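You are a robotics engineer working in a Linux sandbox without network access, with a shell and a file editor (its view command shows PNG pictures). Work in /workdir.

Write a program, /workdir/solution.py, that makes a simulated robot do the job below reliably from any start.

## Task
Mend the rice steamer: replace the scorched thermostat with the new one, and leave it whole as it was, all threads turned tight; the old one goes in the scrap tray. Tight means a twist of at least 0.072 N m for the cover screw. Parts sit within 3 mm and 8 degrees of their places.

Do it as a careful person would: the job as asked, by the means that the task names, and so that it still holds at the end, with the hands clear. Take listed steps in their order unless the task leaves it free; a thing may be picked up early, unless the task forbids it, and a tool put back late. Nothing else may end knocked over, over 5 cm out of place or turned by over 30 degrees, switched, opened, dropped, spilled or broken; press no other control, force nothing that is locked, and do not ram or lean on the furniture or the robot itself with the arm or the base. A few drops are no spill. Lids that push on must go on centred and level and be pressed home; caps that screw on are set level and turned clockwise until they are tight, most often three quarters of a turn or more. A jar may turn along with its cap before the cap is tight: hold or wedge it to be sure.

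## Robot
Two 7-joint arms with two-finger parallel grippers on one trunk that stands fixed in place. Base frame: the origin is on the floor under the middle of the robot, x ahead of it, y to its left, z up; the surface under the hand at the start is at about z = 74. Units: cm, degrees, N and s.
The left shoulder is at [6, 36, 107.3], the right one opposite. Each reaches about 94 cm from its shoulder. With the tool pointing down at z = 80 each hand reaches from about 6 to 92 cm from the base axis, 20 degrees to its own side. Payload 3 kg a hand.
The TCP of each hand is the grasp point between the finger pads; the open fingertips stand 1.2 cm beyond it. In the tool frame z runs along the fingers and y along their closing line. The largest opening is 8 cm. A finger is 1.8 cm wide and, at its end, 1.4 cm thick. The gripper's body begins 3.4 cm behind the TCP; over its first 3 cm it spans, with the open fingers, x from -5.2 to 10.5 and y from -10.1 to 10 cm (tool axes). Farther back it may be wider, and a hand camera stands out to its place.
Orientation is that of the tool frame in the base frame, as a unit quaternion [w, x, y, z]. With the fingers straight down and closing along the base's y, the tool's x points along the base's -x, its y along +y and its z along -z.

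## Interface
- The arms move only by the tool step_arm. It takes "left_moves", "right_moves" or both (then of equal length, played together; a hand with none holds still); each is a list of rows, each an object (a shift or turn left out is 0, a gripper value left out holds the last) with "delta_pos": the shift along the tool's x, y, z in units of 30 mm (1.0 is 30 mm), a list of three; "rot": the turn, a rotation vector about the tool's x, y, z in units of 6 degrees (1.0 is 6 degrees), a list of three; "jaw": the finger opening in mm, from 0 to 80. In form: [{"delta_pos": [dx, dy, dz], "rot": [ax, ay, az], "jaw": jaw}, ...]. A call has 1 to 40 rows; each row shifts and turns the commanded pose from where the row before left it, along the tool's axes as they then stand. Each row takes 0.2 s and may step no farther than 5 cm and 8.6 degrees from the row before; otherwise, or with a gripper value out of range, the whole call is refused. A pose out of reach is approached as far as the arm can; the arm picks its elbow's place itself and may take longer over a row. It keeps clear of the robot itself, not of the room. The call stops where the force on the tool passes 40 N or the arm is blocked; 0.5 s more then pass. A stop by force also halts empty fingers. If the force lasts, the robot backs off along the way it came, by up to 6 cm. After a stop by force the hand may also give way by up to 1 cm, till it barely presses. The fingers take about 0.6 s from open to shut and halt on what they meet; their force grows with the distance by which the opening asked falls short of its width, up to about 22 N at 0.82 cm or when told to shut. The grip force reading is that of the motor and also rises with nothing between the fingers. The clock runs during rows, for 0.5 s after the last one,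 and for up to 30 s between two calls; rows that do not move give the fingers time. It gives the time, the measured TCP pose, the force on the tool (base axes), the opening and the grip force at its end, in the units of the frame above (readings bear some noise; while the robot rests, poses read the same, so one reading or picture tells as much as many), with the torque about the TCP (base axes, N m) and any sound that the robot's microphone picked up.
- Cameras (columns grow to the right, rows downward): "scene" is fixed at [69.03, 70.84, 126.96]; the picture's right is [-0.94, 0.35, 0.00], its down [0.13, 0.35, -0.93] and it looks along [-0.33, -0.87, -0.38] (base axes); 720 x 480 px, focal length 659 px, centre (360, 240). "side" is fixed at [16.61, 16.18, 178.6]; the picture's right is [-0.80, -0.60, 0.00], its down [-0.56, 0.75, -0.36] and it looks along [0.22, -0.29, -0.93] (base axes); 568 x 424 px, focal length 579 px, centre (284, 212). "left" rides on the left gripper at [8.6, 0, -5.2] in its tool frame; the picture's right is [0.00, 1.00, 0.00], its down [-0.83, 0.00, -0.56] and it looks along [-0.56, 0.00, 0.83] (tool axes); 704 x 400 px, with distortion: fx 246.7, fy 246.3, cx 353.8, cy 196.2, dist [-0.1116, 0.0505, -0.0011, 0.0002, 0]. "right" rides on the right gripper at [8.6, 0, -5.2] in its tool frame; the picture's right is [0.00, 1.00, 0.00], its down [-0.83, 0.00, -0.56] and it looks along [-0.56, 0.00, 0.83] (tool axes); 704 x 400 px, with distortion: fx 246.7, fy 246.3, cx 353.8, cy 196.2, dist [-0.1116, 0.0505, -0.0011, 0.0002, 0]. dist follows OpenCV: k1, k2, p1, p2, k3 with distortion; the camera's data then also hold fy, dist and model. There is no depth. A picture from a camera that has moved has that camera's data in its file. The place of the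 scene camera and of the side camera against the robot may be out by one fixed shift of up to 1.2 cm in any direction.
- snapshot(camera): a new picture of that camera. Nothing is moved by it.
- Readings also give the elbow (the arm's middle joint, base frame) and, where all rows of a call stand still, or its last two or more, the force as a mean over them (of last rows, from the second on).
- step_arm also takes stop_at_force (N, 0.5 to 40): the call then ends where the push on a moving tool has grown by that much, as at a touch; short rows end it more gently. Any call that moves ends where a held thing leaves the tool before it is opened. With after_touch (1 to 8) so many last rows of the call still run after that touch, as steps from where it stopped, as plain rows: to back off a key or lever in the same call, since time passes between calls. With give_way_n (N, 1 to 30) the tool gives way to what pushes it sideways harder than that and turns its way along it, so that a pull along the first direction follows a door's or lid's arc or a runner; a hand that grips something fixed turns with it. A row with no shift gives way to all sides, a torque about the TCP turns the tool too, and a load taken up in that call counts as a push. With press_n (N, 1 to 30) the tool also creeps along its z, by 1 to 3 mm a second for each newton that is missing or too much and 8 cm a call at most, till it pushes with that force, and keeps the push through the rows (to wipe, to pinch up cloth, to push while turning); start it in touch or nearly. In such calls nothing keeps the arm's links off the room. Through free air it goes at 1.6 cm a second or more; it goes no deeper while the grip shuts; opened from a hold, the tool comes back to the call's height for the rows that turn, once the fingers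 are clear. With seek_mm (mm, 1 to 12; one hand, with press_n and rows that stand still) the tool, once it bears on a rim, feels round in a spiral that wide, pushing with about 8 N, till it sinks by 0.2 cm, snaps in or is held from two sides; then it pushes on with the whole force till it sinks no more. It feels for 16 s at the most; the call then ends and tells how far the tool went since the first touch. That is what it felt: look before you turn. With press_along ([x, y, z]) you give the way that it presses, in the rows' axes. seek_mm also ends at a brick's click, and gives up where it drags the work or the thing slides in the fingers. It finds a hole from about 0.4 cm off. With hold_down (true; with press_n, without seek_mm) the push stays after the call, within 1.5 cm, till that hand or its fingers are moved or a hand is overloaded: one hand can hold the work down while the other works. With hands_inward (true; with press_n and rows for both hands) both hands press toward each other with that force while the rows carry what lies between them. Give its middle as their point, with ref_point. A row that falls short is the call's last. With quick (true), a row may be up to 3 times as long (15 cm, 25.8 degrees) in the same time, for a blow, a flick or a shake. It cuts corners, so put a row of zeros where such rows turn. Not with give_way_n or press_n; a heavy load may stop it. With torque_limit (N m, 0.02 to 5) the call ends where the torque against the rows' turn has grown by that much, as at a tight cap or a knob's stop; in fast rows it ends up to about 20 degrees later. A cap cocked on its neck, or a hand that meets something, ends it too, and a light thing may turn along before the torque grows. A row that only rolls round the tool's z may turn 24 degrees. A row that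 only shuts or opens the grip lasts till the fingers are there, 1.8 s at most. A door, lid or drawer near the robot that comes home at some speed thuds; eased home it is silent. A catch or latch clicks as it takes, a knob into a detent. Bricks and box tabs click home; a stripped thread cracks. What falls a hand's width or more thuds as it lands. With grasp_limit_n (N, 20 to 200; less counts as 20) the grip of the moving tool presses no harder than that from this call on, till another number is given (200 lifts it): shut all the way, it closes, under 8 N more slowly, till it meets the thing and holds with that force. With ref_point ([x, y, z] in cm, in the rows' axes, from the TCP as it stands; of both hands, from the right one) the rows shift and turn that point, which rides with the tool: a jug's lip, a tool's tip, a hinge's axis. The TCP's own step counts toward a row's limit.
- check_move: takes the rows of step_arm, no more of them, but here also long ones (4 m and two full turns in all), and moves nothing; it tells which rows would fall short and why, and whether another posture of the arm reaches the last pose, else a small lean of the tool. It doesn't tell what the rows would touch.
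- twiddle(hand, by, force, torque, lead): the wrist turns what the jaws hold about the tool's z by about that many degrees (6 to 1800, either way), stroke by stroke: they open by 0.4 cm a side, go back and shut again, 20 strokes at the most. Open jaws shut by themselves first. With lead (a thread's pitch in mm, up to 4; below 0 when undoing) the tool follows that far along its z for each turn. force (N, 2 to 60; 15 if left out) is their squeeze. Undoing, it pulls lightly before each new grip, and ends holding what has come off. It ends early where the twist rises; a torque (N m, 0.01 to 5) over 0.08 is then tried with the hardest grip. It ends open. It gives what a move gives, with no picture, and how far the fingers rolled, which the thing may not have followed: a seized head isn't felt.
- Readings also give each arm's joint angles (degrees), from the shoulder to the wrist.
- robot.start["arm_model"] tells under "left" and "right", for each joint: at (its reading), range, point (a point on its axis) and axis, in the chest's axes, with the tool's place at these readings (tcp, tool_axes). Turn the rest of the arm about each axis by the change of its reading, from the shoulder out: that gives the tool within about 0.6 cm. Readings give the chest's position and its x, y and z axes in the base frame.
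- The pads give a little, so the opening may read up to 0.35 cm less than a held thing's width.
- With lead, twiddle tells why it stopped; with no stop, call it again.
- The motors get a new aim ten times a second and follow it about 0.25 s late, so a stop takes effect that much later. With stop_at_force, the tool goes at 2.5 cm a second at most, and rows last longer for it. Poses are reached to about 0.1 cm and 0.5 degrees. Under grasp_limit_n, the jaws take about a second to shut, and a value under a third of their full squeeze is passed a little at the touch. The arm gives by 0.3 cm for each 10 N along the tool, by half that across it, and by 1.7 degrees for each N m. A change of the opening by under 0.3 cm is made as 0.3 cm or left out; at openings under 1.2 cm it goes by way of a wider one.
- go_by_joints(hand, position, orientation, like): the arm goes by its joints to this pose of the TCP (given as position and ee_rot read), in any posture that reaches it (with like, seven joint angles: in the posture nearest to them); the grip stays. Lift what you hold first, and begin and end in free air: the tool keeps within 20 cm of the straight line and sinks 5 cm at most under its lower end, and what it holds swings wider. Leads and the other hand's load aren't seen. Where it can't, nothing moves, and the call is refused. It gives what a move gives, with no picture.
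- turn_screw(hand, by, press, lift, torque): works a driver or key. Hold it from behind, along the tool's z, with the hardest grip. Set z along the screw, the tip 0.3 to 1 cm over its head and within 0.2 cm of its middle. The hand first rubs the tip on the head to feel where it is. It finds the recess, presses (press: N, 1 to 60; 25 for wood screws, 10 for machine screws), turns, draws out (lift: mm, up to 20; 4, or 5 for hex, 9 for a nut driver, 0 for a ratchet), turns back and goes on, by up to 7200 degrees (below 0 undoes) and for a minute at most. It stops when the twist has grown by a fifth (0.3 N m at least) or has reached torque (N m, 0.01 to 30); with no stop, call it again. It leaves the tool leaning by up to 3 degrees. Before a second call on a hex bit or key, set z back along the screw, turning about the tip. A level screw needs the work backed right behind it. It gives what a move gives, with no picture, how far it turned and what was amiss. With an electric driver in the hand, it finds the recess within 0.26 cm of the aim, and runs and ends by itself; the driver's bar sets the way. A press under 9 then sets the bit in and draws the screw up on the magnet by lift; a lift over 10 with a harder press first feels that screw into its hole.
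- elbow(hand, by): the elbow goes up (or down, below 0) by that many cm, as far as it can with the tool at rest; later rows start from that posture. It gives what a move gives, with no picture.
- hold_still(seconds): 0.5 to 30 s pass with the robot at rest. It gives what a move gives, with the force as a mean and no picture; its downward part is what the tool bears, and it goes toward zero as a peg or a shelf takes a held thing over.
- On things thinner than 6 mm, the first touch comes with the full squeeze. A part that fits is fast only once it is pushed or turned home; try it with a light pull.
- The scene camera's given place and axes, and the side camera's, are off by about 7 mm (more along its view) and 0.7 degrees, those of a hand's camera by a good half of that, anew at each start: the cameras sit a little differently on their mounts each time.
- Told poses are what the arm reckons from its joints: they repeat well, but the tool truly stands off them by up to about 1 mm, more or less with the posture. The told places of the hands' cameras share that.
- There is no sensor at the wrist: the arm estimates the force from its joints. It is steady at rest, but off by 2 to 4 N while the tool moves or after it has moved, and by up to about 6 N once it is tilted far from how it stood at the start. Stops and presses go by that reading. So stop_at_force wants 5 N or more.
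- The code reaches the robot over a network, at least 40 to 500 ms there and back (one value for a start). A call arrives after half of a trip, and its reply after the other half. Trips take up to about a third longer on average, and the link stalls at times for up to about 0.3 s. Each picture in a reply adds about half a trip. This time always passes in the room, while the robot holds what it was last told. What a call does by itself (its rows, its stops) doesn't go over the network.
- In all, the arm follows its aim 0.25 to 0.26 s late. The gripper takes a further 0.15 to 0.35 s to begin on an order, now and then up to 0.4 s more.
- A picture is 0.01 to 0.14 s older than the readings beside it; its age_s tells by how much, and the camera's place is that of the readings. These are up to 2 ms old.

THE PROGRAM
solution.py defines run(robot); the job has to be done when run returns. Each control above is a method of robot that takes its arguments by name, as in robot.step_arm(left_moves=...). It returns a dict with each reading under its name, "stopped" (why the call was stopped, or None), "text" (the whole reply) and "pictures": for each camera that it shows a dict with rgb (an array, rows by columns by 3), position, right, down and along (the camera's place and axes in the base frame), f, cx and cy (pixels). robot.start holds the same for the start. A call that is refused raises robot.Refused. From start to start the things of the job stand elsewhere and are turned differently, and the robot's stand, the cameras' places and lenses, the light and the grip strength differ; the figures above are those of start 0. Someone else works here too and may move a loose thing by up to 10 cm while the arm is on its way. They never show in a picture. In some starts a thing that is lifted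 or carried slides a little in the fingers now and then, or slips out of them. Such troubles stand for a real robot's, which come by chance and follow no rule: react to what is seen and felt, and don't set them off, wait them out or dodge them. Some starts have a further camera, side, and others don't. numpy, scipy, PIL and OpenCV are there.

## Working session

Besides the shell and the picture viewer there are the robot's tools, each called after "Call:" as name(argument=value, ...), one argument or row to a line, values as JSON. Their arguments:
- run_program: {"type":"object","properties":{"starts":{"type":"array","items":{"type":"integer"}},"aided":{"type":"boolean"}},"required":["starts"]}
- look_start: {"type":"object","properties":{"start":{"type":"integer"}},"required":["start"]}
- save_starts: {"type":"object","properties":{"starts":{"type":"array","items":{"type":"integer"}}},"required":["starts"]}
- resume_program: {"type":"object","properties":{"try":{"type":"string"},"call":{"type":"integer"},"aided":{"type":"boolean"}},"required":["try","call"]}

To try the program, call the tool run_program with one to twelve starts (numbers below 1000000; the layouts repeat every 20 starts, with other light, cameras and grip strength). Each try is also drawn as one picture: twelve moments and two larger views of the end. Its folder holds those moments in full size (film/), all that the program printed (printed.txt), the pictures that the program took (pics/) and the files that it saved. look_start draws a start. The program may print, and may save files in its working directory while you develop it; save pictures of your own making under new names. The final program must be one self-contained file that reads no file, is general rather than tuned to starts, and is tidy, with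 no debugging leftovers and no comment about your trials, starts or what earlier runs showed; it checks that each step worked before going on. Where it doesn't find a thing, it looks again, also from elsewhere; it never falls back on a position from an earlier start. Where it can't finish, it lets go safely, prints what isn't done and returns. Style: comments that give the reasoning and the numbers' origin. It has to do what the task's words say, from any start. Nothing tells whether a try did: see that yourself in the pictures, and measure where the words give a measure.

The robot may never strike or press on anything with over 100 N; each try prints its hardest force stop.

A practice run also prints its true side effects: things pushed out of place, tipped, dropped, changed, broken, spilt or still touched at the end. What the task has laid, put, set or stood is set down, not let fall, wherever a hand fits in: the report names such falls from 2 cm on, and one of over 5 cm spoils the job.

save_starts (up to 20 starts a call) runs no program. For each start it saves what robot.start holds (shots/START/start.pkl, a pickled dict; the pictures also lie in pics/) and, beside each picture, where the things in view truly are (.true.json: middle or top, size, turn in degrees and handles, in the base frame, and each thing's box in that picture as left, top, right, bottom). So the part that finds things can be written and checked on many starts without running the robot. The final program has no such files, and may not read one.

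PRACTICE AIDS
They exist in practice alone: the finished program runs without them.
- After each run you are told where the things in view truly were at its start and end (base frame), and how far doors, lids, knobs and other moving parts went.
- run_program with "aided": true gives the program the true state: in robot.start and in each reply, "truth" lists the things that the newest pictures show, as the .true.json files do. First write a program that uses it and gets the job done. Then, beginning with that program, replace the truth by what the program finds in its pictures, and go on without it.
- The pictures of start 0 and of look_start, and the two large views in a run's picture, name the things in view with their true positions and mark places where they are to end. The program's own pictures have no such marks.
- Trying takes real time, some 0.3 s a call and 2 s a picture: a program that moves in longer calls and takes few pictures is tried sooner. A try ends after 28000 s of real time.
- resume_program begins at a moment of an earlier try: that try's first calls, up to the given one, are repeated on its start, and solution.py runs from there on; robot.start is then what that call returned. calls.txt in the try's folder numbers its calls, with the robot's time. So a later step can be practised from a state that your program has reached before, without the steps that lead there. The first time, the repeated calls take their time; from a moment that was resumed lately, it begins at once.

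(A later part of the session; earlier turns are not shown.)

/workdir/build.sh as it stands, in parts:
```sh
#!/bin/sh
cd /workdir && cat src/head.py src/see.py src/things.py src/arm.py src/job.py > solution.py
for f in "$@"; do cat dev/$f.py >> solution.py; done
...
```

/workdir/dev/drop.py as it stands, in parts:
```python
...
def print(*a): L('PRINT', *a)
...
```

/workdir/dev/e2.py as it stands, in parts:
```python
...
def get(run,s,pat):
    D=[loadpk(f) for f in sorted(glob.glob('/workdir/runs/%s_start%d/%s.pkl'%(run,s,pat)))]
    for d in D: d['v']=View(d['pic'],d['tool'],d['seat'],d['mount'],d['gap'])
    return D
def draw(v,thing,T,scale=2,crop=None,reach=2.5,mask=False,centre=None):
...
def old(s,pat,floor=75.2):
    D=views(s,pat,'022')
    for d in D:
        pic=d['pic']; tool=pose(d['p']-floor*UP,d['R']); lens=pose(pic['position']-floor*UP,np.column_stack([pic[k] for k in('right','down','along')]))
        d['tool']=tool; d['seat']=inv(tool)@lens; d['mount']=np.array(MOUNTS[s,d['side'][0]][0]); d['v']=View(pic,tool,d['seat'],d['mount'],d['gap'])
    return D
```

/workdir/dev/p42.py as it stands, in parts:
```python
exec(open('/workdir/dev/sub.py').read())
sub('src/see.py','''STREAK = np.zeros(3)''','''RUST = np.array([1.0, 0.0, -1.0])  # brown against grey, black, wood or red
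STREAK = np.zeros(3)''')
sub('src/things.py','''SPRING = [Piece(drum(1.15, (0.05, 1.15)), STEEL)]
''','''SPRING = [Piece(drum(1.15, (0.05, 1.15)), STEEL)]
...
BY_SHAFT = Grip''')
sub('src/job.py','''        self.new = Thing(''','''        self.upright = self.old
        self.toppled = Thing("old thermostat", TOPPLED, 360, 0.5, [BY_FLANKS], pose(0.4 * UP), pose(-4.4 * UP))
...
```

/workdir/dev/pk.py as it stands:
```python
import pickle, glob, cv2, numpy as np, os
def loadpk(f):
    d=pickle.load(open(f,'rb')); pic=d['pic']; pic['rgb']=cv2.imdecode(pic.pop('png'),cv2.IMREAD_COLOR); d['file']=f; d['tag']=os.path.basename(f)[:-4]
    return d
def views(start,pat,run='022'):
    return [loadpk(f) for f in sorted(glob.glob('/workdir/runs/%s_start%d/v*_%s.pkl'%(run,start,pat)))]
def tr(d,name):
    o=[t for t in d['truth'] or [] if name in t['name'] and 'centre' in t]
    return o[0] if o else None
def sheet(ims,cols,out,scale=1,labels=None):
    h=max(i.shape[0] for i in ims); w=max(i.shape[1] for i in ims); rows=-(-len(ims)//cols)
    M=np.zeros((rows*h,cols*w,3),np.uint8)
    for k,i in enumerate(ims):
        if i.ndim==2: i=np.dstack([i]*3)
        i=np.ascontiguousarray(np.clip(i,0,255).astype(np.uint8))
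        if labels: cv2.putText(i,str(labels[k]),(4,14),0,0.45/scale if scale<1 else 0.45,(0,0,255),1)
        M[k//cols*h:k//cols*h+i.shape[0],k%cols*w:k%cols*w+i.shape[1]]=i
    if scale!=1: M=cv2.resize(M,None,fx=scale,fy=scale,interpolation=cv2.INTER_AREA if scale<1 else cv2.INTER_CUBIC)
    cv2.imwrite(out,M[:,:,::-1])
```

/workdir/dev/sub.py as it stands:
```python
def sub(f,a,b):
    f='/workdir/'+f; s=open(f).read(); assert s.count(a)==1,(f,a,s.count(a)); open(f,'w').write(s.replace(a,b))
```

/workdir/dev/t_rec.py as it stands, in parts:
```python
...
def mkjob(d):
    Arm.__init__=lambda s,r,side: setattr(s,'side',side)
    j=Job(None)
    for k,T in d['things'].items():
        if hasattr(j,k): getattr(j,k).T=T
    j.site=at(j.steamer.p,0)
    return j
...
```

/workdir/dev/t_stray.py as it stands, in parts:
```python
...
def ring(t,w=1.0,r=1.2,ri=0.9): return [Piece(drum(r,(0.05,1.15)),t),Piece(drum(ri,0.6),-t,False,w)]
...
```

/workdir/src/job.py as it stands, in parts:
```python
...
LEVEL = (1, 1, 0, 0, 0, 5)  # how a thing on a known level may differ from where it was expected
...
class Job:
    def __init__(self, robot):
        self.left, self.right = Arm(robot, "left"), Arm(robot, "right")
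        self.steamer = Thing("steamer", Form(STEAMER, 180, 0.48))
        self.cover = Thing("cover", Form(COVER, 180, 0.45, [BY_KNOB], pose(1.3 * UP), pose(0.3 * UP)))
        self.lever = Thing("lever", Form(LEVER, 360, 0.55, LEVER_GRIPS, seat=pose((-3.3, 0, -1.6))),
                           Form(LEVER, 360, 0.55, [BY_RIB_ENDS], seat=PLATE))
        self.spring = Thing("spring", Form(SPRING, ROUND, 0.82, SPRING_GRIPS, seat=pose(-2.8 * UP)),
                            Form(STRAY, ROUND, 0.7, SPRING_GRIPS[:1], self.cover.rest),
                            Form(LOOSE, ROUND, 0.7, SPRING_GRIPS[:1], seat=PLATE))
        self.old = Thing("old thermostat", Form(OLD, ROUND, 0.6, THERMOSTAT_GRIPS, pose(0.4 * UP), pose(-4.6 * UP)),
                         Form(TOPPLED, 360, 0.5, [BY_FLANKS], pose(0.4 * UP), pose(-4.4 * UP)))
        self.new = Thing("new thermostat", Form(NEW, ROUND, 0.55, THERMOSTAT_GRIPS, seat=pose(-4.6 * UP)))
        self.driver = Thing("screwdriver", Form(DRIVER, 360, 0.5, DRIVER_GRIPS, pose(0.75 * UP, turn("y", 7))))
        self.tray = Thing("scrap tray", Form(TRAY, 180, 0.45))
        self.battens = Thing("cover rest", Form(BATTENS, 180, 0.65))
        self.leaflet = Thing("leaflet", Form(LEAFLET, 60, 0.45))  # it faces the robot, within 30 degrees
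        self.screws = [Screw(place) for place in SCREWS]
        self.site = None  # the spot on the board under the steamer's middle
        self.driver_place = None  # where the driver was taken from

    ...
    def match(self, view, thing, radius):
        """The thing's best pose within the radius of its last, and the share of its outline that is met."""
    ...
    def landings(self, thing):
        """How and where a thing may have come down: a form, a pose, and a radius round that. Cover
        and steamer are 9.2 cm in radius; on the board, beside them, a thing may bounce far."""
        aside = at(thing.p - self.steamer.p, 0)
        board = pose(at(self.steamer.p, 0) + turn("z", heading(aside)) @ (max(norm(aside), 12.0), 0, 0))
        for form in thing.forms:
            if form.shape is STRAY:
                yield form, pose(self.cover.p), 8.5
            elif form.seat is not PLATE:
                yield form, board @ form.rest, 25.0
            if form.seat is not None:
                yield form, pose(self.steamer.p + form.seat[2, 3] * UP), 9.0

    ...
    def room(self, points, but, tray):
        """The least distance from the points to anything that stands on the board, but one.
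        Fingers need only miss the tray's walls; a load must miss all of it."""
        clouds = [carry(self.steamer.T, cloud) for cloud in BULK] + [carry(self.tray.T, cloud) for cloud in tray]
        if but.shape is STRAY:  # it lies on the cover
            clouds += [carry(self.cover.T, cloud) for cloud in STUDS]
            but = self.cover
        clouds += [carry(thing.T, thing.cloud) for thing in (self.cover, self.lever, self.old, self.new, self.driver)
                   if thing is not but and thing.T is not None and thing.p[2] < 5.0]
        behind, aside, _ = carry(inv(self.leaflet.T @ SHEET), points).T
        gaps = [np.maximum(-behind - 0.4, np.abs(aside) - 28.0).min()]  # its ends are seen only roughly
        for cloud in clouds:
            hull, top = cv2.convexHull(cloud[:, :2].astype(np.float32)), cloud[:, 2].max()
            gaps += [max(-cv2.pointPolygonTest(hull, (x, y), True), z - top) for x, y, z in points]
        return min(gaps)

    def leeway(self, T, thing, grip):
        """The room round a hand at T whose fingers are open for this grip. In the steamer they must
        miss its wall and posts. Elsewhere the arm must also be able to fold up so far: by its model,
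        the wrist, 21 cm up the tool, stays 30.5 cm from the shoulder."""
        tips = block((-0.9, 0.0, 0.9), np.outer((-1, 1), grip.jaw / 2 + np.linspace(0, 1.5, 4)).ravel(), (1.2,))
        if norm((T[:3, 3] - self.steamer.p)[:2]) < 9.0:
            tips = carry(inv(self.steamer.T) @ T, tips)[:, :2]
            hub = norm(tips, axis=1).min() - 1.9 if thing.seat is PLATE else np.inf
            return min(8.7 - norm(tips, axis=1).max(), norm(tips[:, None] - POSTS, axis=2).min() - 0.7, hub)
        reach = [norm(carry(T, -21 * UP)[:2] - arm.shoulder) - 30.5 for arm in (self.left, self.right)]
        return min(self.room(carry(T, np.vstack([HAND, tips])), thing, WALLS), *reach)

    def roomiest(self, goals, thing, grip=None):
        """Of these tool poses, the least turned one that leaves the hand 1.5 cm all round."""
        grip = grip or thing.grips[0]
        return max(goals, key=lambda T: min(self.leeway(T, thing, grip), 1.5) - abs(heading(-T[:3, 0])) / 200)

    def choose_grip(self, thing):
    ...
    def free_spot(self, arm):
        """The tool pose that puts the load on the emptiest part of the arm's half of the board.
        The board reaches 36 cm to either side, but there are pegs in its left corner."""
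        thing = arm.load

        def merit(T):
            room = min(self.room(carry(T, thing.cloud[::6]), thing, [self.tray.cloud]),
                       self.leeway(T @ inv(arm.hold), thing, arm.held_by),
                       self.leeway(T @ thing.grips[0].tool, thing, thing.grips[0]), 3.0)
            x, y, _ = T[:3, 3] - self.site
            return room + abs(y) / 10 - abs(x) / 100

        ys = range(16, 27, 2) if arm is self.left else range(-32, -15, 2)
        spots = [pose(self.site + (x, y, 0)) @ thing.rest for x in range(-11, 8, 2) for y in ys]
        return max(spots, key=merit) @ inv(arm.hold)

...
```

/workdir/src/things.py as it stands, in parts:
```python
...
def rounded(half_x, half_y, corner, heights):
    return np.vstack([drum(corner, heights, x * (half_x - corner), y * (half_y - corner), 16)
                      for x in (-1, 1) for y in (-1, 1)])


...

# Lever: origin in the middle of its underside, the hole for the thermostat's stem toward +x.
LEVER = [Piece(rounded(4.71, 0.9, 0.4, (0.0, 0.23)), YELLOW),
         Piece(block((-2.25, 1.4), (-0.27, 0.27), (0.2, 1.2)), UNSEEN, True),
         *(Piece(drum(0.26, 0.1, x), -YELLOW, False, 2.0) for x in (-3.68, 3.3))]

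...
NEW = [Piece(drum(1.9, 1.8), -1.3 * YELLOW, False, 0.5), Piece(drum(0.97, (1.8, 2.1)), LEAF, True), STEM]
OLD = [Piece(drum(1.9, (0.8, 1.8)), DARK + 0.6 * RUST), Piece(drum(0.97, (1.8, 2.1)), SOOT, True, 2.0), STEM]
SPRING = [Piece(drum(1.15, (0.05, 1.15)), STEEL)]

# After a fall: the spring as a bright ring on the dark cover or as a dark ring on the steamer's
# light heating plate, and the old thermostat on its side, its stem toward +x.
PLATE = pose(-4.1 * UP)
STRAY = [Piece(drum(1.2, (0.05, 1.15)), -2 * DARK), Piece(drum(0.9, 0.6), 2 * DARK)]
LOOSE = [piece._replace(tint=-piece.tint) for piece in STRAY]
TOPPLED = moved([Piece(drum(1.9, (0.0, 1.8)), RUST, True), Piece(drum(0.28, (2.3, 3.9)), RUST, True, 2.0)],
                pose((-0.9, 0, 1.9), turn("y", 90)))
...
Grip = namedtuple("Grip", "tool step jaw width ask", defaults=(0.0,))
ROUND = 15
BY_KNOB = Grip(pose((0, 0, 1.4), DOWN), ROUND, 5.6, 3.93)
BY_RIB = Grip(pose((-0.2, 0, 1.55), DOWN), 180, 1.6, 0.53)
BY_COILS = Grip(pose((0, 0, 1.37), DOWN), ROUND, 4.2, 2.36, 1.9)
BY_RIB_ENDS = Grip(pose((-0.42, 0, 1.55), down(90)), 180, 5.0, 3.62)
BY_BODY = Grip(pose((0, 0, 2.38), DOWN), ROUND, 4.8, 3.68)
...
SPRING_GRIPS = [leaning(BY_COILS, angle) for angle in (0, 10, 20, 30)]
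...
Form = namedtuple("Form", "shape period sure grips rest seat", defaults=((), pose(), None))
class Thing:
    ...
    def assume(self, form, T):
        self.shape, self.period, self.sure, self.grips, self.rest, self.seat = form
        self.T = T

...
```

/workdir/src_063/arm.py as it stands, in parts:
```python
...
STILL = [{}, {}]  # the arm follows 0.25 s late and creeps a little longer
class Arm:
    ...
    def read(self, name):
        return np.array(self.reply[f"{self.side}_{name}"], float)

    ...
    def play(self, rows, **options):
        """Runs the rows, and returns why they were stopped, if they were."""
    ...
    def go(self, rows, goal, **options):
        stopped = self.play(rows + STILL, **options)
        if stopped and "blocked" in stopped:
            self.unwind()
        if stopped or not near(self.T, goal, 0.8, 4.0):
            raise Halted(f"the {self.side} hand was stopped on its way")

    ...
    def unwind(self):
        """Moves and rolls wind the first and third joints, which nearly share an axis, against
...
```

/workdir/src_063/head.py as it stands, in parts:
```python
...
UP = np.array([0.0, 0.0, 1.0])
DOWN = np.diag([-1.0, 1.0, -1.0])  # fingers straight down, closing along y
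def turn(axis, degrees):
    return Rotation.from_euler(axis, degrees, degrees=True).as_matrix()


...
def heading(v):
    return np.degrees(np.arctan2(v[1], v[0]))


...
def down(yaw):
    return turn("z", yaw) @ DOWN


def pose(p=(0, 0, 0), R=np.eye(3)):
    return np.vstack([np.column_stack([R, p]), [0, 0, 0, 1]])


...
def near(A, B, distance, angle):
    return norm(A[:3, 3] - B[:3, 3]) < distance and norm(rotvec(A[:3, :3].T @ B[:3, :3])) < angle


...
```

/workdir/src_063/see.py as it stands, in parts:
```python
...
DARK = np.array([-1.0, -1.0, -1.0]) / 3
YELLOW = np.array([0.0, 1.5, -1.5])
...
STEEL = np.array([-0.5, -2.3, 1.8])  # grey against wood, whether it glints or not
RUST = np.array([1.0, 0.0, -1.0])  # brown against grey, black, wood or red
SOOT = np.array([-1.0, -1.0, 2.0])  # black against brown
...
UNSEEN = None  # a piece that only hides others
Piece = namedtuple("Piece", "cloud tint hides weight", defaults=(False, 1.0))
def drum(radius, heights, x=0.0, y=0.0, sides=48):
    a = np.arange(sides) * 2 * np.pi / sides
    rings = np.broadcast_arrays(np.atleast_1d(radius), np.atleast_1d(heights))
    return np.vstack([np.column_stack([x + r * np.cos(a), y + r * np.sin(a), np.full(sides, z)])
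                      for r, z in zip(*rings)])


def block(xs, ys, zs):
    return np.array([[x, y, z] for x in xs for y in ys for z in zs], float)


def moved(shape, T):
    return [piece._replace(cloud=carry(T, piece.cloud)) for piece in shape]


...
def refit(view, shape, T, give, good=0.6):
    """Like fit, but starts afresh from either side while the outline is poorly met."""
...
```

```bash
cd /workdir && grep -h "LOOK\|scorch .* t9[0-9]\|scorch .* t8[0-9]" runs/048_start162/log.txt | sed 's/  */ /g' | cut -c1-150 | head -12; cat > /tmp/t2.py <<'EOF'
exec(open('/workdir/dev/t_rec.py').read().split("if __name__")[0])
import sys
CASES=[('064',254,'v05[789]*',(57.5,-8.1,0.4)),('064',254,'v06[01]*',(57.5,-8.1,0.4)),('064',404,'v06[5-9]*',(47.8,-0.1,0.4)),('064',404,'v08[0-4]*',(48.6,-12.3,0.4)),('063',262,'v05[6-9]*',(51.3,10.4,10.2)),('048',162,'v00[1-4]*',None),
 ('064',400,'v06[4-7]*',(37.8,-17.1,0.4)),('064',402,'v07[2-5]*',(47.9,13.5,10.2))]
def mk(t): return moved([Piece(drum(1.9, (0.0, 1.8)), t, True), Piece(drum(0.28, (2.3, 3.9)), t, True, 2.0)], pose((-0.9, 0, 1.9), turn("y", 90)))
TINTS={'r':RUST,'d+.6r':DARK+0.6*RUST,'.5d+r':0.5*DARK+RUST}
part=int(sys.argv[1])
for run,s,pat,c in CASES[part::2]:
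    try: D=get(run,s,pat)
    except Exception as e: print(run,s,e); continue
    for name,t in TINTS.items():
        o='%s %d %s %s:'%(run,s,pat,name)
        for d in D:
            j=mkjob(d)
            if c is None: c=(*tr(d,'scorch')['centre'][:2],10.2)
            start=j.steamer.p+(0,0,-4.4) if c[2]>5 else np.add(c,(2,-3,0))
            j.old.assume(j.old.forms[1]._replace(shape=mk(t)),pose(start))
            T,q=j.match(d['v'],j.old,9 if c[2]>5 else 25)
            o+=' %.2f(%.1f)'%(q,norm((T[:3,3]-c)[:2]))
        print(o,flush=True)
EOF
python3 /tmp/t2.py 0 > /tmp/a.txt 2>&1 & python3 /tmp/t2.py 1 > /tmp/b.txt 2>&1; wait; cat /tmp/a.txt /tmp/b.txt
```

```text
 701 LOOK v001_r_scrap-old_spot drift 0.040
 701 SPOT old thermostat [47.89 13.14 10. ] y57.8 l0.0 moved 0.17 [0.13, 0.09, 0.15, 0.08, 0.08, 0.12, 0.11, 0.19, 0.85, 0.22, 0.14, 0.23, 0.16] 1.6s 
 712 LOOK v002_r_scrap-old_spot drift 0.094
 712 SPOT old thermostat [47.84 12.97 10.2 ] y55.0 l0.0 moved 0.18 [0.56, 0.55, 0.35, 0.5, 0.5, 0.23, 0.24] 0.9s scorch [48.4, 14.1, 87.1] y148.0 t90
 725 r scrap_old/pick/lift n5 [47.82 12.95 13.33] y55.1 F [-1.8 -0.1 -0.9] Tz -0.08 gap 3.64 J[34 31 17] J7 1.8 E[ 24 -21 130] scorch [48.5, 14.0, 87.
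 727 r pick/lift/move n5 [47.91 12.98 15.52] y55.1 F [-1.3 -0.9 -0.9] Tz -0.02 gap 3.64 J[33 29 18] J7 1.2 E[ 23 -22 131] scorch [48.5, 14.0, 90.1] y1
 729 r scrap_old/hover/travel n7 [47.88 12.96 22.07] y0.1 F [-2.6 -0.4 -0.8] Tz -0.09 gap 3.64 J[40 22 11] J7 52.5 E[ 20 -22 133] scorch [49.0, 13.0, 
 732 r hover/travel/move n9 [ 37.7 -12.04 21.88] y-0.5 F [-0.9 -0.4 -1.3] Tz 0.09 gap 3.64 J[ 31 -17 6] J7 35.2 E[ 4 -36 140] scorch [38.9, -12.0, 96.
 734 r hover/travel/move n6 [ 38.02 -12.2 8.31] y-0.5 F [-1.4 -0.8 -0.4] Tz 0.05 gap 3.64 J[29 5 7] J7 39.4 E[ 15 -30 138] scorch [39.2, -12.1, 82.8] 
 734 LOOK v003_r_scrap-old_spot drift 0.018
 736 r scrap_old/set_down/travel n4 [ 38.12 -12.05 8.3 ] y-0.5 F [-1.2 -1. -0.3] Tz 0.08 gap 3.64 J[29 6 7] J7 39.5 E[ 15 -30 138] scorch [39.3, -12.0
 737 r set_down/travel/move n3 [ 38.09 -12.18 5.23] y0.1 F [-2.4 0.5 -1.4] Tz -0.03 gap 3.64 J[29 12 6] J7 39.7 E[ 18 -28 137] scorch [39.3, -12.1, 79
064 254 v05[789]* r: 0.26(4.2) 0.27(4.1) 0.21(3.6)
064 254 v05[789]* d+.6r: 0.74(1.0) 0.71(1.0) 0.85(1.0)
064 254 v05[789]* .5d+r: 0.29(1.9) 0.29(4.1) 0.24(4.3)
064 404 v06[5-9]* r: 0.29(23.1) 0.27(21.8) 0.32(23.4) 0.28(23.9) 0.31(21.2)
064 404 v06[5-9]* d+.6r: 0.92(1.2) 0.81(1.3) 0.84(1.0) 0.84(1.0) 0.91(1.3)
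064 404 v06[5-9]* .5d+r: 0.98(1.2) 0.26(21.4) 0.34(23.5) 0.35(24.0) 0.87(1.3)
063 262 v05[6-9]* r: 0.68(0.9) 0.54(0.8) 0.73(1.1) 0.45(0.9)
063 262 v05[6-9]* d+.6r: 0.85(0.9) 0.88(0.8) 0.79(1.1) 0.84(0.9)
063 262 v05[6-9]* .5d+r: 0.85(0.9) 0.86(0.8) 0.81(1.1) 0.82(0.9)
064 400 v06[4-7]* r: 0.43(21.9) 0.30(11.8) 0.26(21.7) 0.31(22.8)
064 400 v06[4-7]* d+.6r: 0.48(16.8) 0.34(13.7) 0.37(16.7) 0.29(5.8)
064 400 v06[4-7]* .5d+r: 0.46(21.9) 0.33(25.7) 0.31(21.7) 0.27(22.5)
064 254 v06[01]* r: 0.27(4.3) 0.29(24.6)
064 254 v06[01]* d+.6r: 0.76(1.1) 0.29(9.8)
064 254 v06[01]* .5d+r: 0.27(4.3) 0.24(24.6)
064 404 v08[0-4]* r: 0.33(4.7) 0.29(5.4) 0.28(5.7) 0.31(20.1) 0.35(20.5)
064 404 v08[0-4]* d+.6r: 0.67(1.1) 0.85(1.1) 0.88(1.2) 0.84(1.1) 0.86(1.1)
064 404 v08[0-4]* .5d+r: 0.62(1.1) 0.35(19.7) 0.24(5.7) 0.38(20.1) 0.33(20.5)
048 162 v00[1-4]* r: 0.86(1.1) 0.56(1.3) 0.00(0.9) 0.00(0.9)
048 162 v00[1-4]* d+.6r: 0.76(1.1) 0.66(1.3) 0.00(0.9) 0.00(0.9)
048 162 v00[1-4]* .5d+r: 0.90(1.1) 0.69(1.3) 0.00(0.9) 0.00(0.9)
064 402 v07[2-5]* r: 0.28(0.9) 0.27(0.8) 0.29(0.6) 0.28(0.6)
064 402 v07[2-5]* d+.6r: 0.38(0.8) 0.35(0.8) 0.30(0.2) 0.36(0.6)
064 402 v07[2-5]* .5d+r: 0.37(0.8) 0.40(0.1) 0.36(0.6) 0.29(0.6)
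```

```bash
cd /workdir && cat > /tmp/ed.py <<'EOF'
exec(open('/workdir/dev/sub.py').read())
sub('src/see.py', '''RUST = np.array([1.0, 0.0, -1.0])  # brown against grey, black, wood or red''', '''RUST = np.array([0.8, -1.0, -2.8]) / 3  # dark brown against grey, wood or red''')
sub('src/things.py', '''OLD = [Piece(drum(1.9, (0.8, 1.8)), DARK + 0.6 * RUST),''', '''OLD = [Piece(drum(1.9, (0.8, 1.8)), RUST),''')
sub('src/things.py', '''# Lever: origin in the middle of its underside, the hole for the thermostat's stem toward +x.
LEVER = [Piece(rounded(4.71, 0.9, 0.4, (0.0, 0.23)), YELLOW),
         Piece(block((-2.25, 1.4), (-0.27, 0.27), (0.2, 1.2)), UNSEEN, True),
         *(Piece(drum(0.26, 0.1, x), -YELLOW, False, 2.0) for x in (-3.68, 3.3))]''',
'''# Lever: origin under the middle of its rib, the hole for the thermostat's stem toward +x.
LEVER = [Piece(rounded(4.71, 0.9, 0.4, (0.0, 0.23)) + (0.42, 0, 0), YELLOW),
         Piece(block((-1.82, 1.82), (-0.27, 0.27), (0.2, 1.2)), UNSEEN, True),
         *(Piece(drum(0.26, 0.1, x), -YELLOW, False, 2.0) for x in (-3.26, 3.72))]''')
sub('src/things.py', '''Grip(pose((-0.2, 0, 1.55), DOWN), 180, 1.6, 0.53)''', '''Grip(pose((0.22, 0, 1.55), DOWN), 180, 1.6, 0.53)''')
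sub('src/things.py', '''Grip(pose((-0.42, 0, 1.55), down(90)), 180, 5.0, 3.62)''', '''Grip(pose((0, 0, 1.55), down(90)), 180, 5.0, 3.62)''')
sub('src/job.py', '''seat=pose((-3.3, 0, -1.6))''', '''seat=pose((-3.72, 0, -1.6))''')
sub('src/job.py', '''        """Of these tool poses, the least turned one that leaves the hand 1.5 cm all round."""
        grip = grip or thing.grips[0]
        return max(goals, key=lambda T: min(self.leeway(T, thing, grip), 1.5) - abs(heading(-T[:3, 0])) / 200)
''', '''        """Of these tool poses, the least turned one that leaves the hand 1.5 cm all round. The wrists
        have less room clockwise: their range is -209 to 119 degrees."""
        def merit(T):
            yaw = heading(-T[:3, 0])
            return min(self.leeway(T, thing, grip or thing.grips[0]), 1.5) - max(yaw, -1.5 * yaw) / 200

        return max(goals, key=merit)
''')
sub('src/job.py', '''        spots = [pose(self.site + (x, y, 0)) @ thing.rest for x in range(-11, 8, 2) for y in ys]
''', '''        way = turn("z", -90 if thing is self.driver else 0)  # so that the wrist has room for its usual grip
        spots = [pose(self.site + (x, y, 0), way) @ thing.rest for x in range(-11, 8, 2) for y in ys]
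''')
sub('src/arm.py', '''        stopped = self.play(rows + STILL, **options)
        if stopped and "blocked" in stopped:
            self.unwind()
        if stopped or not near(self.T, goal, 0.8, 4.0):
''', '''        stopped = self.play(rows + STILL, **options)
        if stopped or not near(self.T, goal, 0.8, 4.0):
            if not stopped or "blocked" in stopped:  # it was the arm's posture, not a touch
                self.unwind()
''')
EOF
python3 /tmp/ed.py; grep -n "spring \[.* t\(0\|180\)$" runs/06[34]_start*/log.txt | grep "MATCH\|MISS\|SPOT" | grep "75\.8\]\|74\.6\]" | awk -F: '{print $1}' | uniq -c; cat > /tmp/t3.py <<'EOF'
exec(open('/workdir/dev/t_rec.py').read().split("if __name__")[0])
CASES=[('064',252,'v09[4-8]*',(57.2,16.6,0)),('063',251,'v10[1-5]*',(54.7,38.5,0)),('064',401,'v0[67][7-91]*',(47.1,52.5,0)),('063',255,'v07[4-8]*',(52.9,16,0)),('063',250,'v07[6-9]*',(50.8,21,0))]
SH={'plain':SPRING,'ring':[Piece(drum(1.2,(0.05,1.15)),STEEL),Piece(drum(0.85,0.6),-0.7*STEEL,False,0.01)],'ring1':[Piece(drum(1.2,(0.05,1.15)),STEEL),Piece(drum(0.85,0.6),-STEEL,False,0.01)],'stray':STRAY}
for run,s,pat,c in CASES[int(sys.argv[1])::2]:
    D=get(run,s,pat)
    print(run,s,'direct',[round(refit(d['v'],SPRING,pose(c),LEVEL,0.9)[1],2) for d in D])
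    for name,sh in SH.items():
        o='%s %d %s:'%(run,s,name)
        for d in D:
            j=mkjob(d); j.spring.assume(j.spring.forms[0]._replace(shape=sh),pose(np.add(c,(2,-3,0))))
            T,q=j.match(d['v'],j.spring,25)
            o+=' %.2f(%.1f)'%(q,norm((T[:3,3]-c)[:2]))
        print(o,flush=True)
EOF
python3 /tmp/t3.py 0 > /tmp/a.txt 2>&1 & python3 /tmp/t3.py 1 > /tmp/b.txt 2>&1; wait; cat /tmp/a.txt /tmp/b.txt | sed 's/np.float64//g'
```

```text
     21 runs/063_start251/log.txt
     15 runs/064_start252/log.txt
     26 runs/064_start401/log.txt
064 252 direct [(0.45), (0.4), (0.39), (0.64), (0.58)]
064 252 plain: 0.76(3.2) 0.69(26.1) 0.69(3.6) 0.68(3.5) 0.76(3.8)
064 252 ring: 0.70(3.6) 0.74(26.2) 0.64(3.9) 0.75(3.3) 0.72(3.8)
064 252 ring1: 0.70(3.6) 0.68(26.2) 0.58(3.9) 0.75(3.3) 0.72(3.8)
064 252 stray: 1.00(0.1) 0.42(18.2) 0.94(0.2) 0.99(0.3) 0.46(1.9)
064 401 direct [0.0, (0.62), (0.37), (0.47), (0.51), (0.66), 0.0, (0.53)]
064 401 plain: 0.00(3.6) 0.65(25.9) 0.53(25.8) 0.55(19.8) 0.51(25.0) 0.44(26.6) 0.62(25.5) 0.55(18.5)
064 401 ring: 0.00(3.6) 0.61(26.2) 0.59(18.9) 0.57(19.9) 0.52(25.0) 0.50(26.6) 0.52(25.6) 0.52(26.6)
064 401 ring1: 0.00(3.6) 0.60(26.2) 0.54(18.9) 0.55(26.2) 0.52(25.0) 0.50(26.6) 0.52(25.6) 0.50(25.1)
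064 401 stray: 0.00(3.6) 0.64(22.7) 0.52(26.5) 0.33(17.5) 0.41(19.6) 0.37(19.5) 0.52(25.2) 0.47(27.2)
063 250 direct [(0.5), (0.47), (0.6), (0.43)]
063 250 plain: 0.72(5.1) 0.53(7.1) 0.59(16.4) 0.75(5.4)
063 250 ring: 0.71(3.1) 0.58(12.1) 0.56(5.3) 0.66(3.4)
063 250 ring1: 0.72(3.1) 0.62(13.0) 0.59(11.5) 0.66(3.4)
063 250 stray: 0.41(25.4) 0.41(22.2) 0.32(19.2) 0.46(1.5)
063 251 direct [(0.39), (0.42), (0.56), (0.54), (0.5)]
063 251 plain: 0.61(26.1) 0.57(25.5) 0.55(12.7) 0.51(25.9) 0.65(10.9)
063 251 ring: 0.63(12.3) 0.57(12.2) 0.54(12.7) 0.52(26.2) 0.69(17.9)
063 251 ring1: 0.58(26.1) 0.57(12.2) 0.54(12.7) 0.56(0.1) 0.67(25.7)
063 251 stray: 0.43(8.2) 0.54(13.5) 0.56(0.4) 0.35(3.2) 0.36(2.2)
063 255 direct [(0.53), (0.41), (0.02), (0.27), (0.63)]
063 255 plain: 0.61(14.3) 0.65(22.7) 0.59(2.7) 0.53(5.3) 0.67(6.7)
063 255 ring: 0.63(14.4) 0.70(8.3) 0.72(2.7) 0.51(3.5) 0.54(3.2)
063 255 ring1: 0.56(7.8) 0.70(8.3) 0.66(2.7) 0.51(3.5) 0.52(3.2)
063 255 stray: 0.46(3.5) 0.42(14.5) 0.49(23.0) 0.49(5.9) 0.40(21.1)
```

```bash
cd /workdir && cat > /tmp/v1.py <<'EOF'
exec(open('/workdir/dev/e2.py').read())
rows=[]
for r,s,pat,c in (('063',251,'v10[1-5]*',(54.7,38.5,0.6)),('064',401,'v0[67][7890]*',(47.1,52.5,-0.6)),('063',250,'v07[6-9]*',(50.8,21,1.2)),('063',259,'v1[01][7890]*',(57.8,29,1.2))):
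    D=[d for d in get(r,s,pat) if d['side']=='left']
    D=D[-4:]
    rows.append(np.hstack([draw(d['v'],None,pose(c),4,(66,50),centre=np.array(c)) for d in (D+D)[:4]]))
cv2.imwrite('/tmp/a.png',np.vstack(rows)[:,:,::-1])
EOF
python3 /tmp/v1.py
```

```text
(no output)
```

View /tmp/a.png

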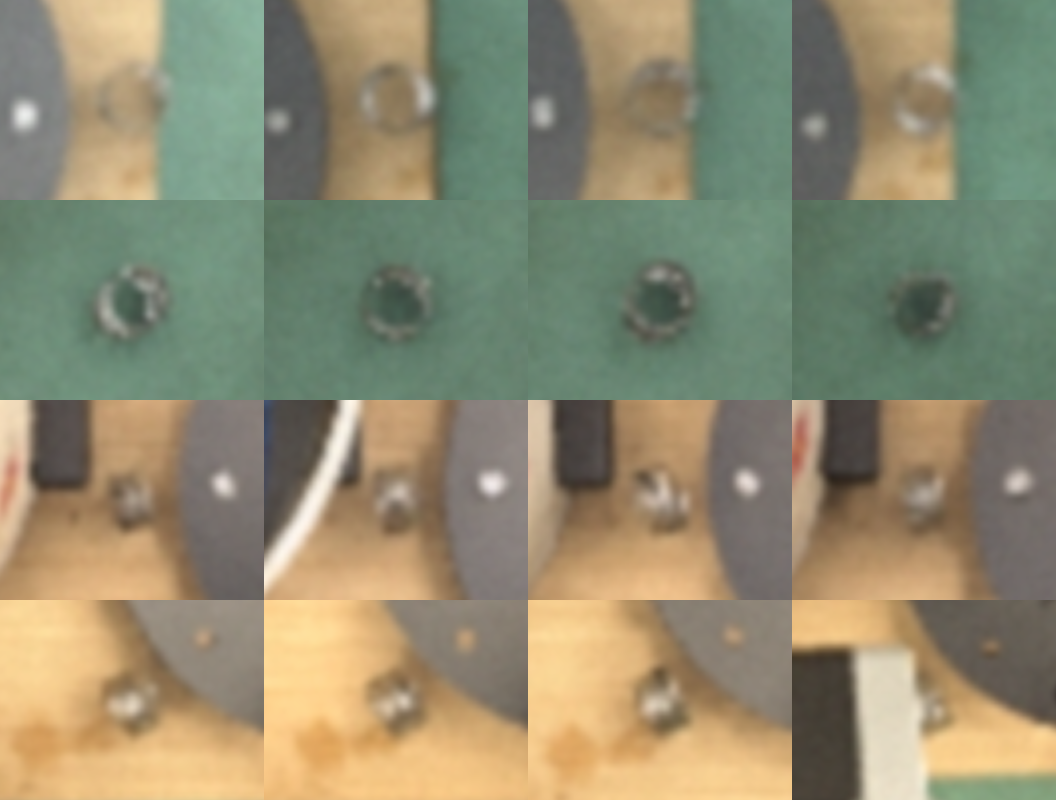

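```bash
cd /workdir && for f in $(grep -l "slipped" runs/0{31,33,41,49,55,56,59,60,61,62}_start*/log.txt 2>/dev/null); do awk -v f=$(echo $f | cut -d/ -f2) '/ [lr] .*gap/{prev=cur; cur=$0} /PRINT.*slipped/{n=split(cur,a," "); m=split(prev,b," "); sub(/.*again: the /,""); sub(/ slipped.*/,""); match(cur,/\[[^]]*\]/); p=substr(cur,RSTART,RLENGTH); match(prev,/\[[^]]*\]/); q=substr(prev,RSTART,RLENGTH); print f, $0, "|", b[3], q, "->", a[3], p}' $f; done | sed 's/  */ /g' | cut -c1-170
```

```text
031_start122 cover | put_back_cover/pick/lift [50.15 37.17 3.49] -> pick/lift/move [50.14 37.07 5.72]
031_start131 screwdriver | pick/lift/move [36.76 -7.8 4.39] -> fetch_driver/hand_over/travel [36.73 -7.78 14.04]
031_start131 lever | set_down/travel/move [ 55.61 -28.34 3.98] -> set_aside/set_down/touch [ 55.58 -28.31 2.38]
033_start133 lever | take_out_lever/pick/lift [54.61 8.61 15.37] -> pick/lift/move [54.52 8.61 17.5 ]
033_start135 old thermostat | scrap_old/pick/lift [53.06 3.55 13.25] -> pick/lift/move [52.94 3.51 15.45]
033_start138 lever | pick/lift/move [54.35 8.54 17.54] -> set_aside/set_down/travel [ 60.34 -21.79 22.06]
033_start146 lever | pick/lift/move [54.17 13.43 17.6 ] -> set_aside/set_down/travel [ 59.02 -10.88 21.97]
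033_start146 old thermostat | pick/lift/move [57.71 13.37 15.39] -> scrap_old/hover/travel [56.16 9.44 21.99]
033_start146 new thermostat | put_in/hover/travel [57.82 13.48 21.97] -> hover/travel/move [57.84 13.4 17.88]
041_start146 screwdriver | set_down/travel/move [41.55 2.15 22.04] -> set_down/travel/move [41.55 2.05 6.28]
041_start162 old thermostat | pick/lift/move [47.93 13.19 15.4 ] -> scrap_old/hover/travel [47.92 13.13 22.04]
049_start176 spring | put_back_spring/hover/travel [55.03 43.91 28.03] -> hover/travel/move [53.31 20.42 24.12]
049_start180 lever | take_out_lever/pick/lift [44.46 8.53 15.37] -> pick/lift/move [44.58 8.51 17.56]
049_start181 cover | set_aside/set_down/travel [58.08 8.21 22. ] -> set_down/travel/move [59.63 25.28 21.91]
049_start183 screwdriver | fetch_driver/hand_over/travel [41.54 -7.83 27.01] -> hand_over/travel/move [44.24 -1.84 30.07]
055_start184 lever | set_aside/set_down/travel [54.25 13.55 21.91] -> set_down/travel/move [58.92 -9.75 22.06]
055_start188 old thermostat | scrap_old/pick/lift [53. 13.31 13.21] -> pick/lift/move [52.98 13.3 15.5 ]
055_start188 new thermostat | pick/lift/move [59.12 -5.96 5.47] -> put_in/hover/travel [59.17 -6.02 17.36]
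055_start188 new thermostat | put_in/pick/lift [59. -7.89 3.24] -> pick/lift/move [59. -7.9 5.41]
055_start189 spring | take_out_spring/park/travel [47.9 13.73 26.95] -> park/travel/move [55.01 43.88 27.97]
056_start198 new thermostat | put_in/hover/travel [ 67.55 -12.18 21.96] -> hover/travel/move [61.38 1.04 21.96]
056_start199 screwdriver | fetch_driver/pick/lift [31.76 2.27 2.23] -> pick/lift/move [31.78 2.28 4.37]
056_start199 cover | set_aside/set_down/travel [47.93 13.51 22.01] -> set_down/travel/move [49.18 27.55 22.06]
056_start206 spring | set_down/travel/move [66.86 38.35 5.16] -> take_out_spring/set_down/touch [66.85 38.35 3.7 ]
059_start214 cover | take_off_cover/pick/lift [57.81 8.43 17.13] -> pick/lift/move [57.87 8.37 19.4 ]
059_start214 lever | lift/grasp/close [ 62.69 -23.49 1.56] -> put_in/pick/lift [ 62.71 -23.48 2.4 ]
059_start216 screwdriver | lift/grasp/close [36.81 -2.92 1.45] -> fetch_driver/pick/lift [36.78 -2.96 2.27]
059_start216 screwdriver | pick/lift/move [36.81 -2.98 4.43] -> fetch_driver/hand_over/travel [36.77 -3.02 19.93]
061_start232 screwdriver | pick/lift/move [41.6 -7.9 4.45] -> fetch_driver/hand_over/travel [41.52 -7.9 18. ]
061_start234 new thermostat | pick/lift/move [ 64.63 -17.58 5.41] -> put_in/hover/travel [ 64.66 -17.58 22.08]
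061_start234 spring | put_back_spring/hover/travel [55.02 44.07 28.04] -> hover/travel/move [57.37 14.19 22.94]
061_start237 screwdriver | fetch_driver/pick/lift [36.48 -2.71 2.22] -> pick/lift/move [36.45 -2.7 4.2 ]
061_start238 new thermostat | hover/travel/move [57.99 8.43 17.84] -> seat/feel_in/move [57.88 8.29 14.86]
062_start240 screwdriver | pick/lift/move [31.77 -2.85 4.43] -> fetch_driver/hand_over/travel [31.75 -2.87 18.81]
062_start242 cover | put_back_cover/pick/lift [50.36 36.73 3.45] -> pick/lift/move [50.37 36.88 5.76]
062_start243 screwdriver | pick/lift/move [41.7 -7.8 4.36] -> fetch_driver/hand_over/travel [41.75 -7.86 16.93]
062_start248 old thermostat | pick/lift/move [52.87 13.61 15.31] -> scrap_old/hover/travel [52.93 13.62 22.1 ]
```

```bash
cd /workdir && cat > /tmp/ed.py <<'EOF'
exec(open('/workdir/dev/sub.py').read())
sub('src/things.py', '''# After a fall: the spring as a bright ring on the dark cover or as a dark ring on the steamer's
# light heating plate, and the old thermostat on its side, its stem toward +x.
PLATE = pose(-4.1 * UP)
STRAY = [Piece(drum(1.2, (0.05, 1.15)), -2 * DARK), Piece(drum(0.9, 0.6), 2 * DARK)]
LOOSE = [piece._replace(tint=-piece.tint) for piece in STRAY]
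''', '''# After a fall a part may also lie on the laid-down cover or on the steamer's light heating plate.
# From above, the spring is then a ring. The old thermostat may lie on its side, its stem toward +x.
ON_COVER, ON_PLATE = pose(1.3 * UP), pose(-4.1 * UP)
BRIGHT_RING = [Piece(drum(1.2, (0.05, 1.15)), -2 * DARK), Piece(drum(0.9, 0.6), 2 * DARK)]
DARK_RING = [piece._replace(tint=-piece.tint) for piece in BRIGHT_RING]
''')
sub('src/job.py', '''                            Form(STRAY, ROUND, 0.7, SPRING_GRIPS[:1], self.cover.rest),
                            Form(LOOSE, ROUND, 0.7, SPRING_GRIPS[:1], seat=PLATE))
''', '''                            Form(BRIGHT_RING, ROUND, 0.85, SPRING_GRIPS),
                            Form(BRIGHT_RING, ROUND, 0.7, SPRING_GRIPS[:1], ON_COVER),
                            Form(DARK_RING, ROUND, 0.7, SPRING_GRIPS[:1], seat=ON_PLATE))
''')
sub('src/job.py', '''            if form.shape is STRAY:
''', '''            if form.rest is ON_COVER:
''')
sub('src/job.py', '''        if but.shape is STRAY:  # it lies on the cover
''', '''        if but.rest is ON_COVER:
''')
import re
s=open('src/job.py').read(); s=re.sub(r'(?<![A-Z_])PLATE','ON_PLATE',s); open('src/job.py','w').write(s)
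sub('src/job.py', '''        miss its wall and posts. Elsewhere the arm must also be able to fold up so far: by its model,
        the wrist, 21 cm up the tool, stays 30.5 cm from the shoulder."""''', '''        miss its wall and posts, and the thermostat in its hub. Elsewhere the arm must also be able to
        fold up so far: by its model, the wrist, 21 cm up the tool, stays 30.5 cm from the shoulder."""''')
EOF
python3 /tmp/ed.py; grep -n "PLATE\|STRAY\|LOOSE" src/*.py | cut -c1-150; awk 'length>120{print FILENAME": "FNR}' src/*.py; ./build.sh; (for a in "064 252 v094 5 spring" "063 252 v082 5 spring"; do python3 dev/t_rec.py $a; done > /tmp/a.txt 2>&1 &) ; for a in "063 259 v085 5 spring" "064 402 v070 1 spring" "064 406 v078 5 spring" "064 252 v059 5 spring"; do python3 dev/t_rec.py $a; done > /tmp/b.txt 2>&1; cat /tmp/a.txt /tmp/b.txt | sed 's/  */ /g; s/ l0//g' | cut -c1-220
```

```text
src/job.py:54:                           Form(LEVER, 360, 0.55, [BY_RIB_ENDS], seat=ON_PLATE))
src/job.py:58:                            Form(DARK_RING, ROUND, 0.7, SPRING_GRIPS[:1], seat=ON_PLATE))
src/job.py:83:            pinned = thing is self.lever and self.inside(thing) and thing.seat is not ON_PLATE
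src/job.py:124:            elif form.seat is not ON_PLATE:
src/job.py:195:            hub = norm(tips, axis=1).min() - 1.9 if thing.seat is ON_PLATE else np.inf
src/things.py:52:ON_COVER, ON_PLATE = pose(1.3 * UP), pose(-4.1 * UP)
1344 solution.py
== 064 252 spring last [57.18 14.54 22.31] steamer [57.75 3.46 14.6 ]
v094 tcp [63. 14. 28.] | [56.2 13.5 0. ] -0.06 | [63.5 8.6 11.8] -0.38 | [57.1 16.6 0. ] +0.15 | [57.2 29.5 1.3] -0.21 | [50.2 2.6 10.5] -0.15 2s 
v095 tcp [66. 6. 28.] | [40.4 -3.4 0. ] -0.19 | [51.6 7.4 11.8] -0.30 | [56.5 16.1 0. ] -0.43 | [59. 22.8 1.3] -0.24 | [57.2 11.9 10.5] -0.22 3s 
v096 tcp [66. 24. 28.] | [56.2 13.1 0. ] -0.19 | [65.2 5.1 11.8] -0.34 | [57. 16.5 0. ] +0.09 | [60. 23. 1.3] -0.28 | [57.1 3.9 10.5] -0.34 2s ([57.2, 16.6, 75.8], 180)
v097 tcp [72. 15. 28.] | [58.8 13.5 0. ] -0.14 | [54.8 10.5 11.8] -0.26 | [56.9 16.6 0. ] +0.14 | [61.1 30.6 1.3] -0.19 | [64.3 -0.7 10.5] -0.26 2s ([57.2, 16.6, 75.8], 180)
v098 tcp [51. 15. 28.] | [59.5 13.5 0. ] -0.06 | [50.6 0.9 11.8] -0.35 | [57.1 16.7 0. ] -0.19 | [61.4 22.9 1.3] -0.15 | [57. 3. 10.5] -0.18 3s ([57.2, 16.6, 75.8], 180)
== 063 252 spring last [56.38 25.57 26.16] steamer [57.78 3.47 14.6 ]
v082 tcp [62. 26. 28.] | [59.2 13. 0. ] -0.15 | [58. 3.3 11.8] -0.33 | [56.5 23.7 0. ] -0.19 | [56.5 23.8 1.3] +0.05 | [57.8 2.4 10.5] -0.23 3s ([56.6, 23.9, 77.1], 0)
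v083 tcp [65. 17. 28.] | [56.2 13.4 0. ] -0.10 | [57.6 3.3 11.8] -0.32 | [56.2 24.1 0. ] -0.08 | [56.3 23.9 1.3] +0.01 | [57. 3.7 10.5] -0.29 3s ([56.6, 23.9, 77.1], 0)
v084 tcp [65. 35. 28.] | [67.9 24.4 0. ] -0.17 | [57.6 3.2 11.8] -0.34 | [56.4 23.3 0. ] +0.05 | [56.4 23.7 1.3] +0.09 | [50.2 3.2 10.5] -0.16 2s ([56.6, 23.9, 77.1], 0)
v085 tcp [71. 26. 28.] | [58.9 13. 0. ] -0.21 | [57.5 3.4 11.8] -0.33 | [56.1 23.7 0. ] +0.12 | [56.4 23.8 1.3] +0.24 | [51.3 0.1 10.5] -0.23 2s ([56.6, 23.9, 77.1], 0)
v086 tcp [50. 26. 28.] | [59.6 13. 0. ] -0.23 | [57.7 3.2 11.8] -0.23 | [57. 23.7 0. ] +0.11 | [56.5 23.8 1.3] +0.28 | [58.3 2.4 10.5] -0.22 2s ([56.6, 23.9, 77.1], 0)
== 063 259 spring last [52.33 32.57 26.37] steamer [47.96 13.57 14.6 ]
v085 tcp [58. 33. 28.] | [46.4 23.2 0. ] -0.17 | [41.7 18.6 11.8] -0.25 | [52.1 33.4 0. ] -0.43 | [51.9 30.6 1.3] +0.07 | [47.7 12.7 10.5] -0.16 3s ([51.9, 30.7, 77.1], 0)
v086 tcp [61. 24. 28.] | [46.3 23.6 0. ] -0.12 | [43.3 19.3 11.8] -0.16 | [51.9 31. 0. ] -0.20 | [50.2 40.5 1.3] -0.16 | [47.4 13. 10.5] -0.26 2s ([51.9, 30.7, 77.1], 0)
v087 tcp [61. 42. 28.] | [42.2 38.3 0. ] -0.25 | [47.8 13.4 11.8] -0.44 | [51.8 30.2 0. ] +0.09 | [51.9 30.6 1.3] +0.15 | [47.2 13.6 10.5] -0.27 3s ([51.9, 30.7, 77.1], 0)
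v088 tcp [67. 32. 28.] | [46.1 23.2 0. ] -0.18 | [49.9 7.3 11.8] -0.43 | [51.4 30.6 0. ] +0.02 | [51.8 30.6 1.3] +0.23 | [48.6 13. 10.5] -0.20 2s ([51.9, 30.7, 77.1], 0)
v089 tcp [46. 33. 28.] | [46.8 23.2 0. ] -0.19 | [48. 13.2 11.8] -0.36 | [52.4 30.5 0. ] +0.08 | [52. 30.6 1.3] +0.27 | [48.2 12.6 10.5] -0.21 3s ([51.9, 30.7, 77.1], 0)
== 064 402 spring last [47.84 13.47 11.8 ] steamer [47.88 13.41 14.6 ]
v070 tcp [48. 13. 19.] | [57.3 25.8 0. ] -0.24 | [47.8 13.7 11.8] -0.38 | [47.9 27. 0. ] -0.31 | [52.5 34.5 1.3] -0.32 | [47.3 13.5 10.5] -0.30 3s ([47.9, 13.5, 87.6], 0)
== 064 406 spring last [56.01 32.53 24.37] steamer [57.73 13.31 14.6 ]
v078 tcp [62. 33. 28.] | [56.2 23.1 0. ] -0.10 | [64.2 6.5 11.8] -0.36x | [56.1 33.2 0. ] -0.04 | [56.1 33.2 1.3] +0.17 | [56.9 13.5 10.5] -0.28 2s 
v079 tcp [65. 24. 28.] | [46.2 14.7 0. ] -0.05 | [52.9 19.5 11.8] -0.27 | [55.8 33.6 0. ] -0.28 | [57.4 39.2 1.3] -0.12 | [58.8 21.9 10.5] -0.15 2s ([56.3, 33.3, 77.1], 0)
v080 tcp [65. 42. 28.] | [59. 22.7 0. ] -0.24 | [50.5 15.2 11.8] -0.35 | [55.9 32.8 0. ] +0.05 | [56. 33.1 1.3] +0.12 | [56.8 13.3 10.5] -0.25 2s ([56.3, 33.3, 77.1], 0)
v081 tcp [71. 33. 28.] | [58.8 23.1 0. ] -0.19 | [65.2 13.3 11.8] -0.37 | [55.7 33.2 0. ] +0.03 | [56. 33.2 1.3] +0.24 | [57. 13.8 10.5] -0.25 2s ([56.3, 33.3, 77.1], 0)
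v082 tcp [50. 33. 28.] | [49.6 9.4 0. ] -0.18 | [60.7 19.7 11.8] -0.34 | [56.6 33.2 0. ] +0.12 | [56.1 33.2 1.3] +0.30 | [58.3 13.8 10.5] -0.23 2s ([56.3, 33.3, 77.1], 0)
== 064 252 spring last [57.79 3.42 25.71] steamer [57.79 3.46 14.6 ]
v059 tcp [64. 3. 28.] | [57.9 2.6 0. ] -0.22x | [58.2 2.8 11.8] -0.17 | [57.7 -8.7 0. ] -0.41 | [64.2 26.1 1.3] -0.24 | [58.3 2.6 10.5] -0.13 3s ([58.2, 3.0, 87.9], 15)
v060 tcp [65. -2. 28.] | [57.1 5.7 0. ] -0.04x | [57.8 3.9 11.8] -0.33 | [46.5 6. 0. ] -0.41 | [58.4 19.4 1.3] -0.27 | [58.6 3.3 10.5] -0.24 3s ([58.2, 3.0, 87.9], 15)
v061 tcp [67. 12. 28.] | [59.1 13.6 0. ] -0.11 | [57.8 3.2 11.8] -0.23 | [ 80.1 -11.6 0. ] -0.43 | [61. 30.6 1.3] -0.20 | [56.9 3.5 10.5] -0.23 3s ([58.2, 3.0, 87.9], 15)
v062 tcp [70. 8. 28.] | [83. -9.7 0. ] -0.26 | [57.4 3.3 11.8] -0.27 | [59.4 -8.7 0. ] -0.51 | [57.2 29.5 1.3] -0.17 | [57.7 3.1 10.5] -0.13 3s ([58.2, 3.0, 87.9], 15)
v063 tcp [52. 3. 28.] | [65.4 13.5 0. ] -0.18 | [57.1 10.7 11.8] -0.31 | [59.1 -9. 0. ] -0.44 | [59.3 23.1 1.3] -0.21 | [57.9 11.1 10.5] -0.14 2s ([58.2, 3.0, 87.9], 15)
```

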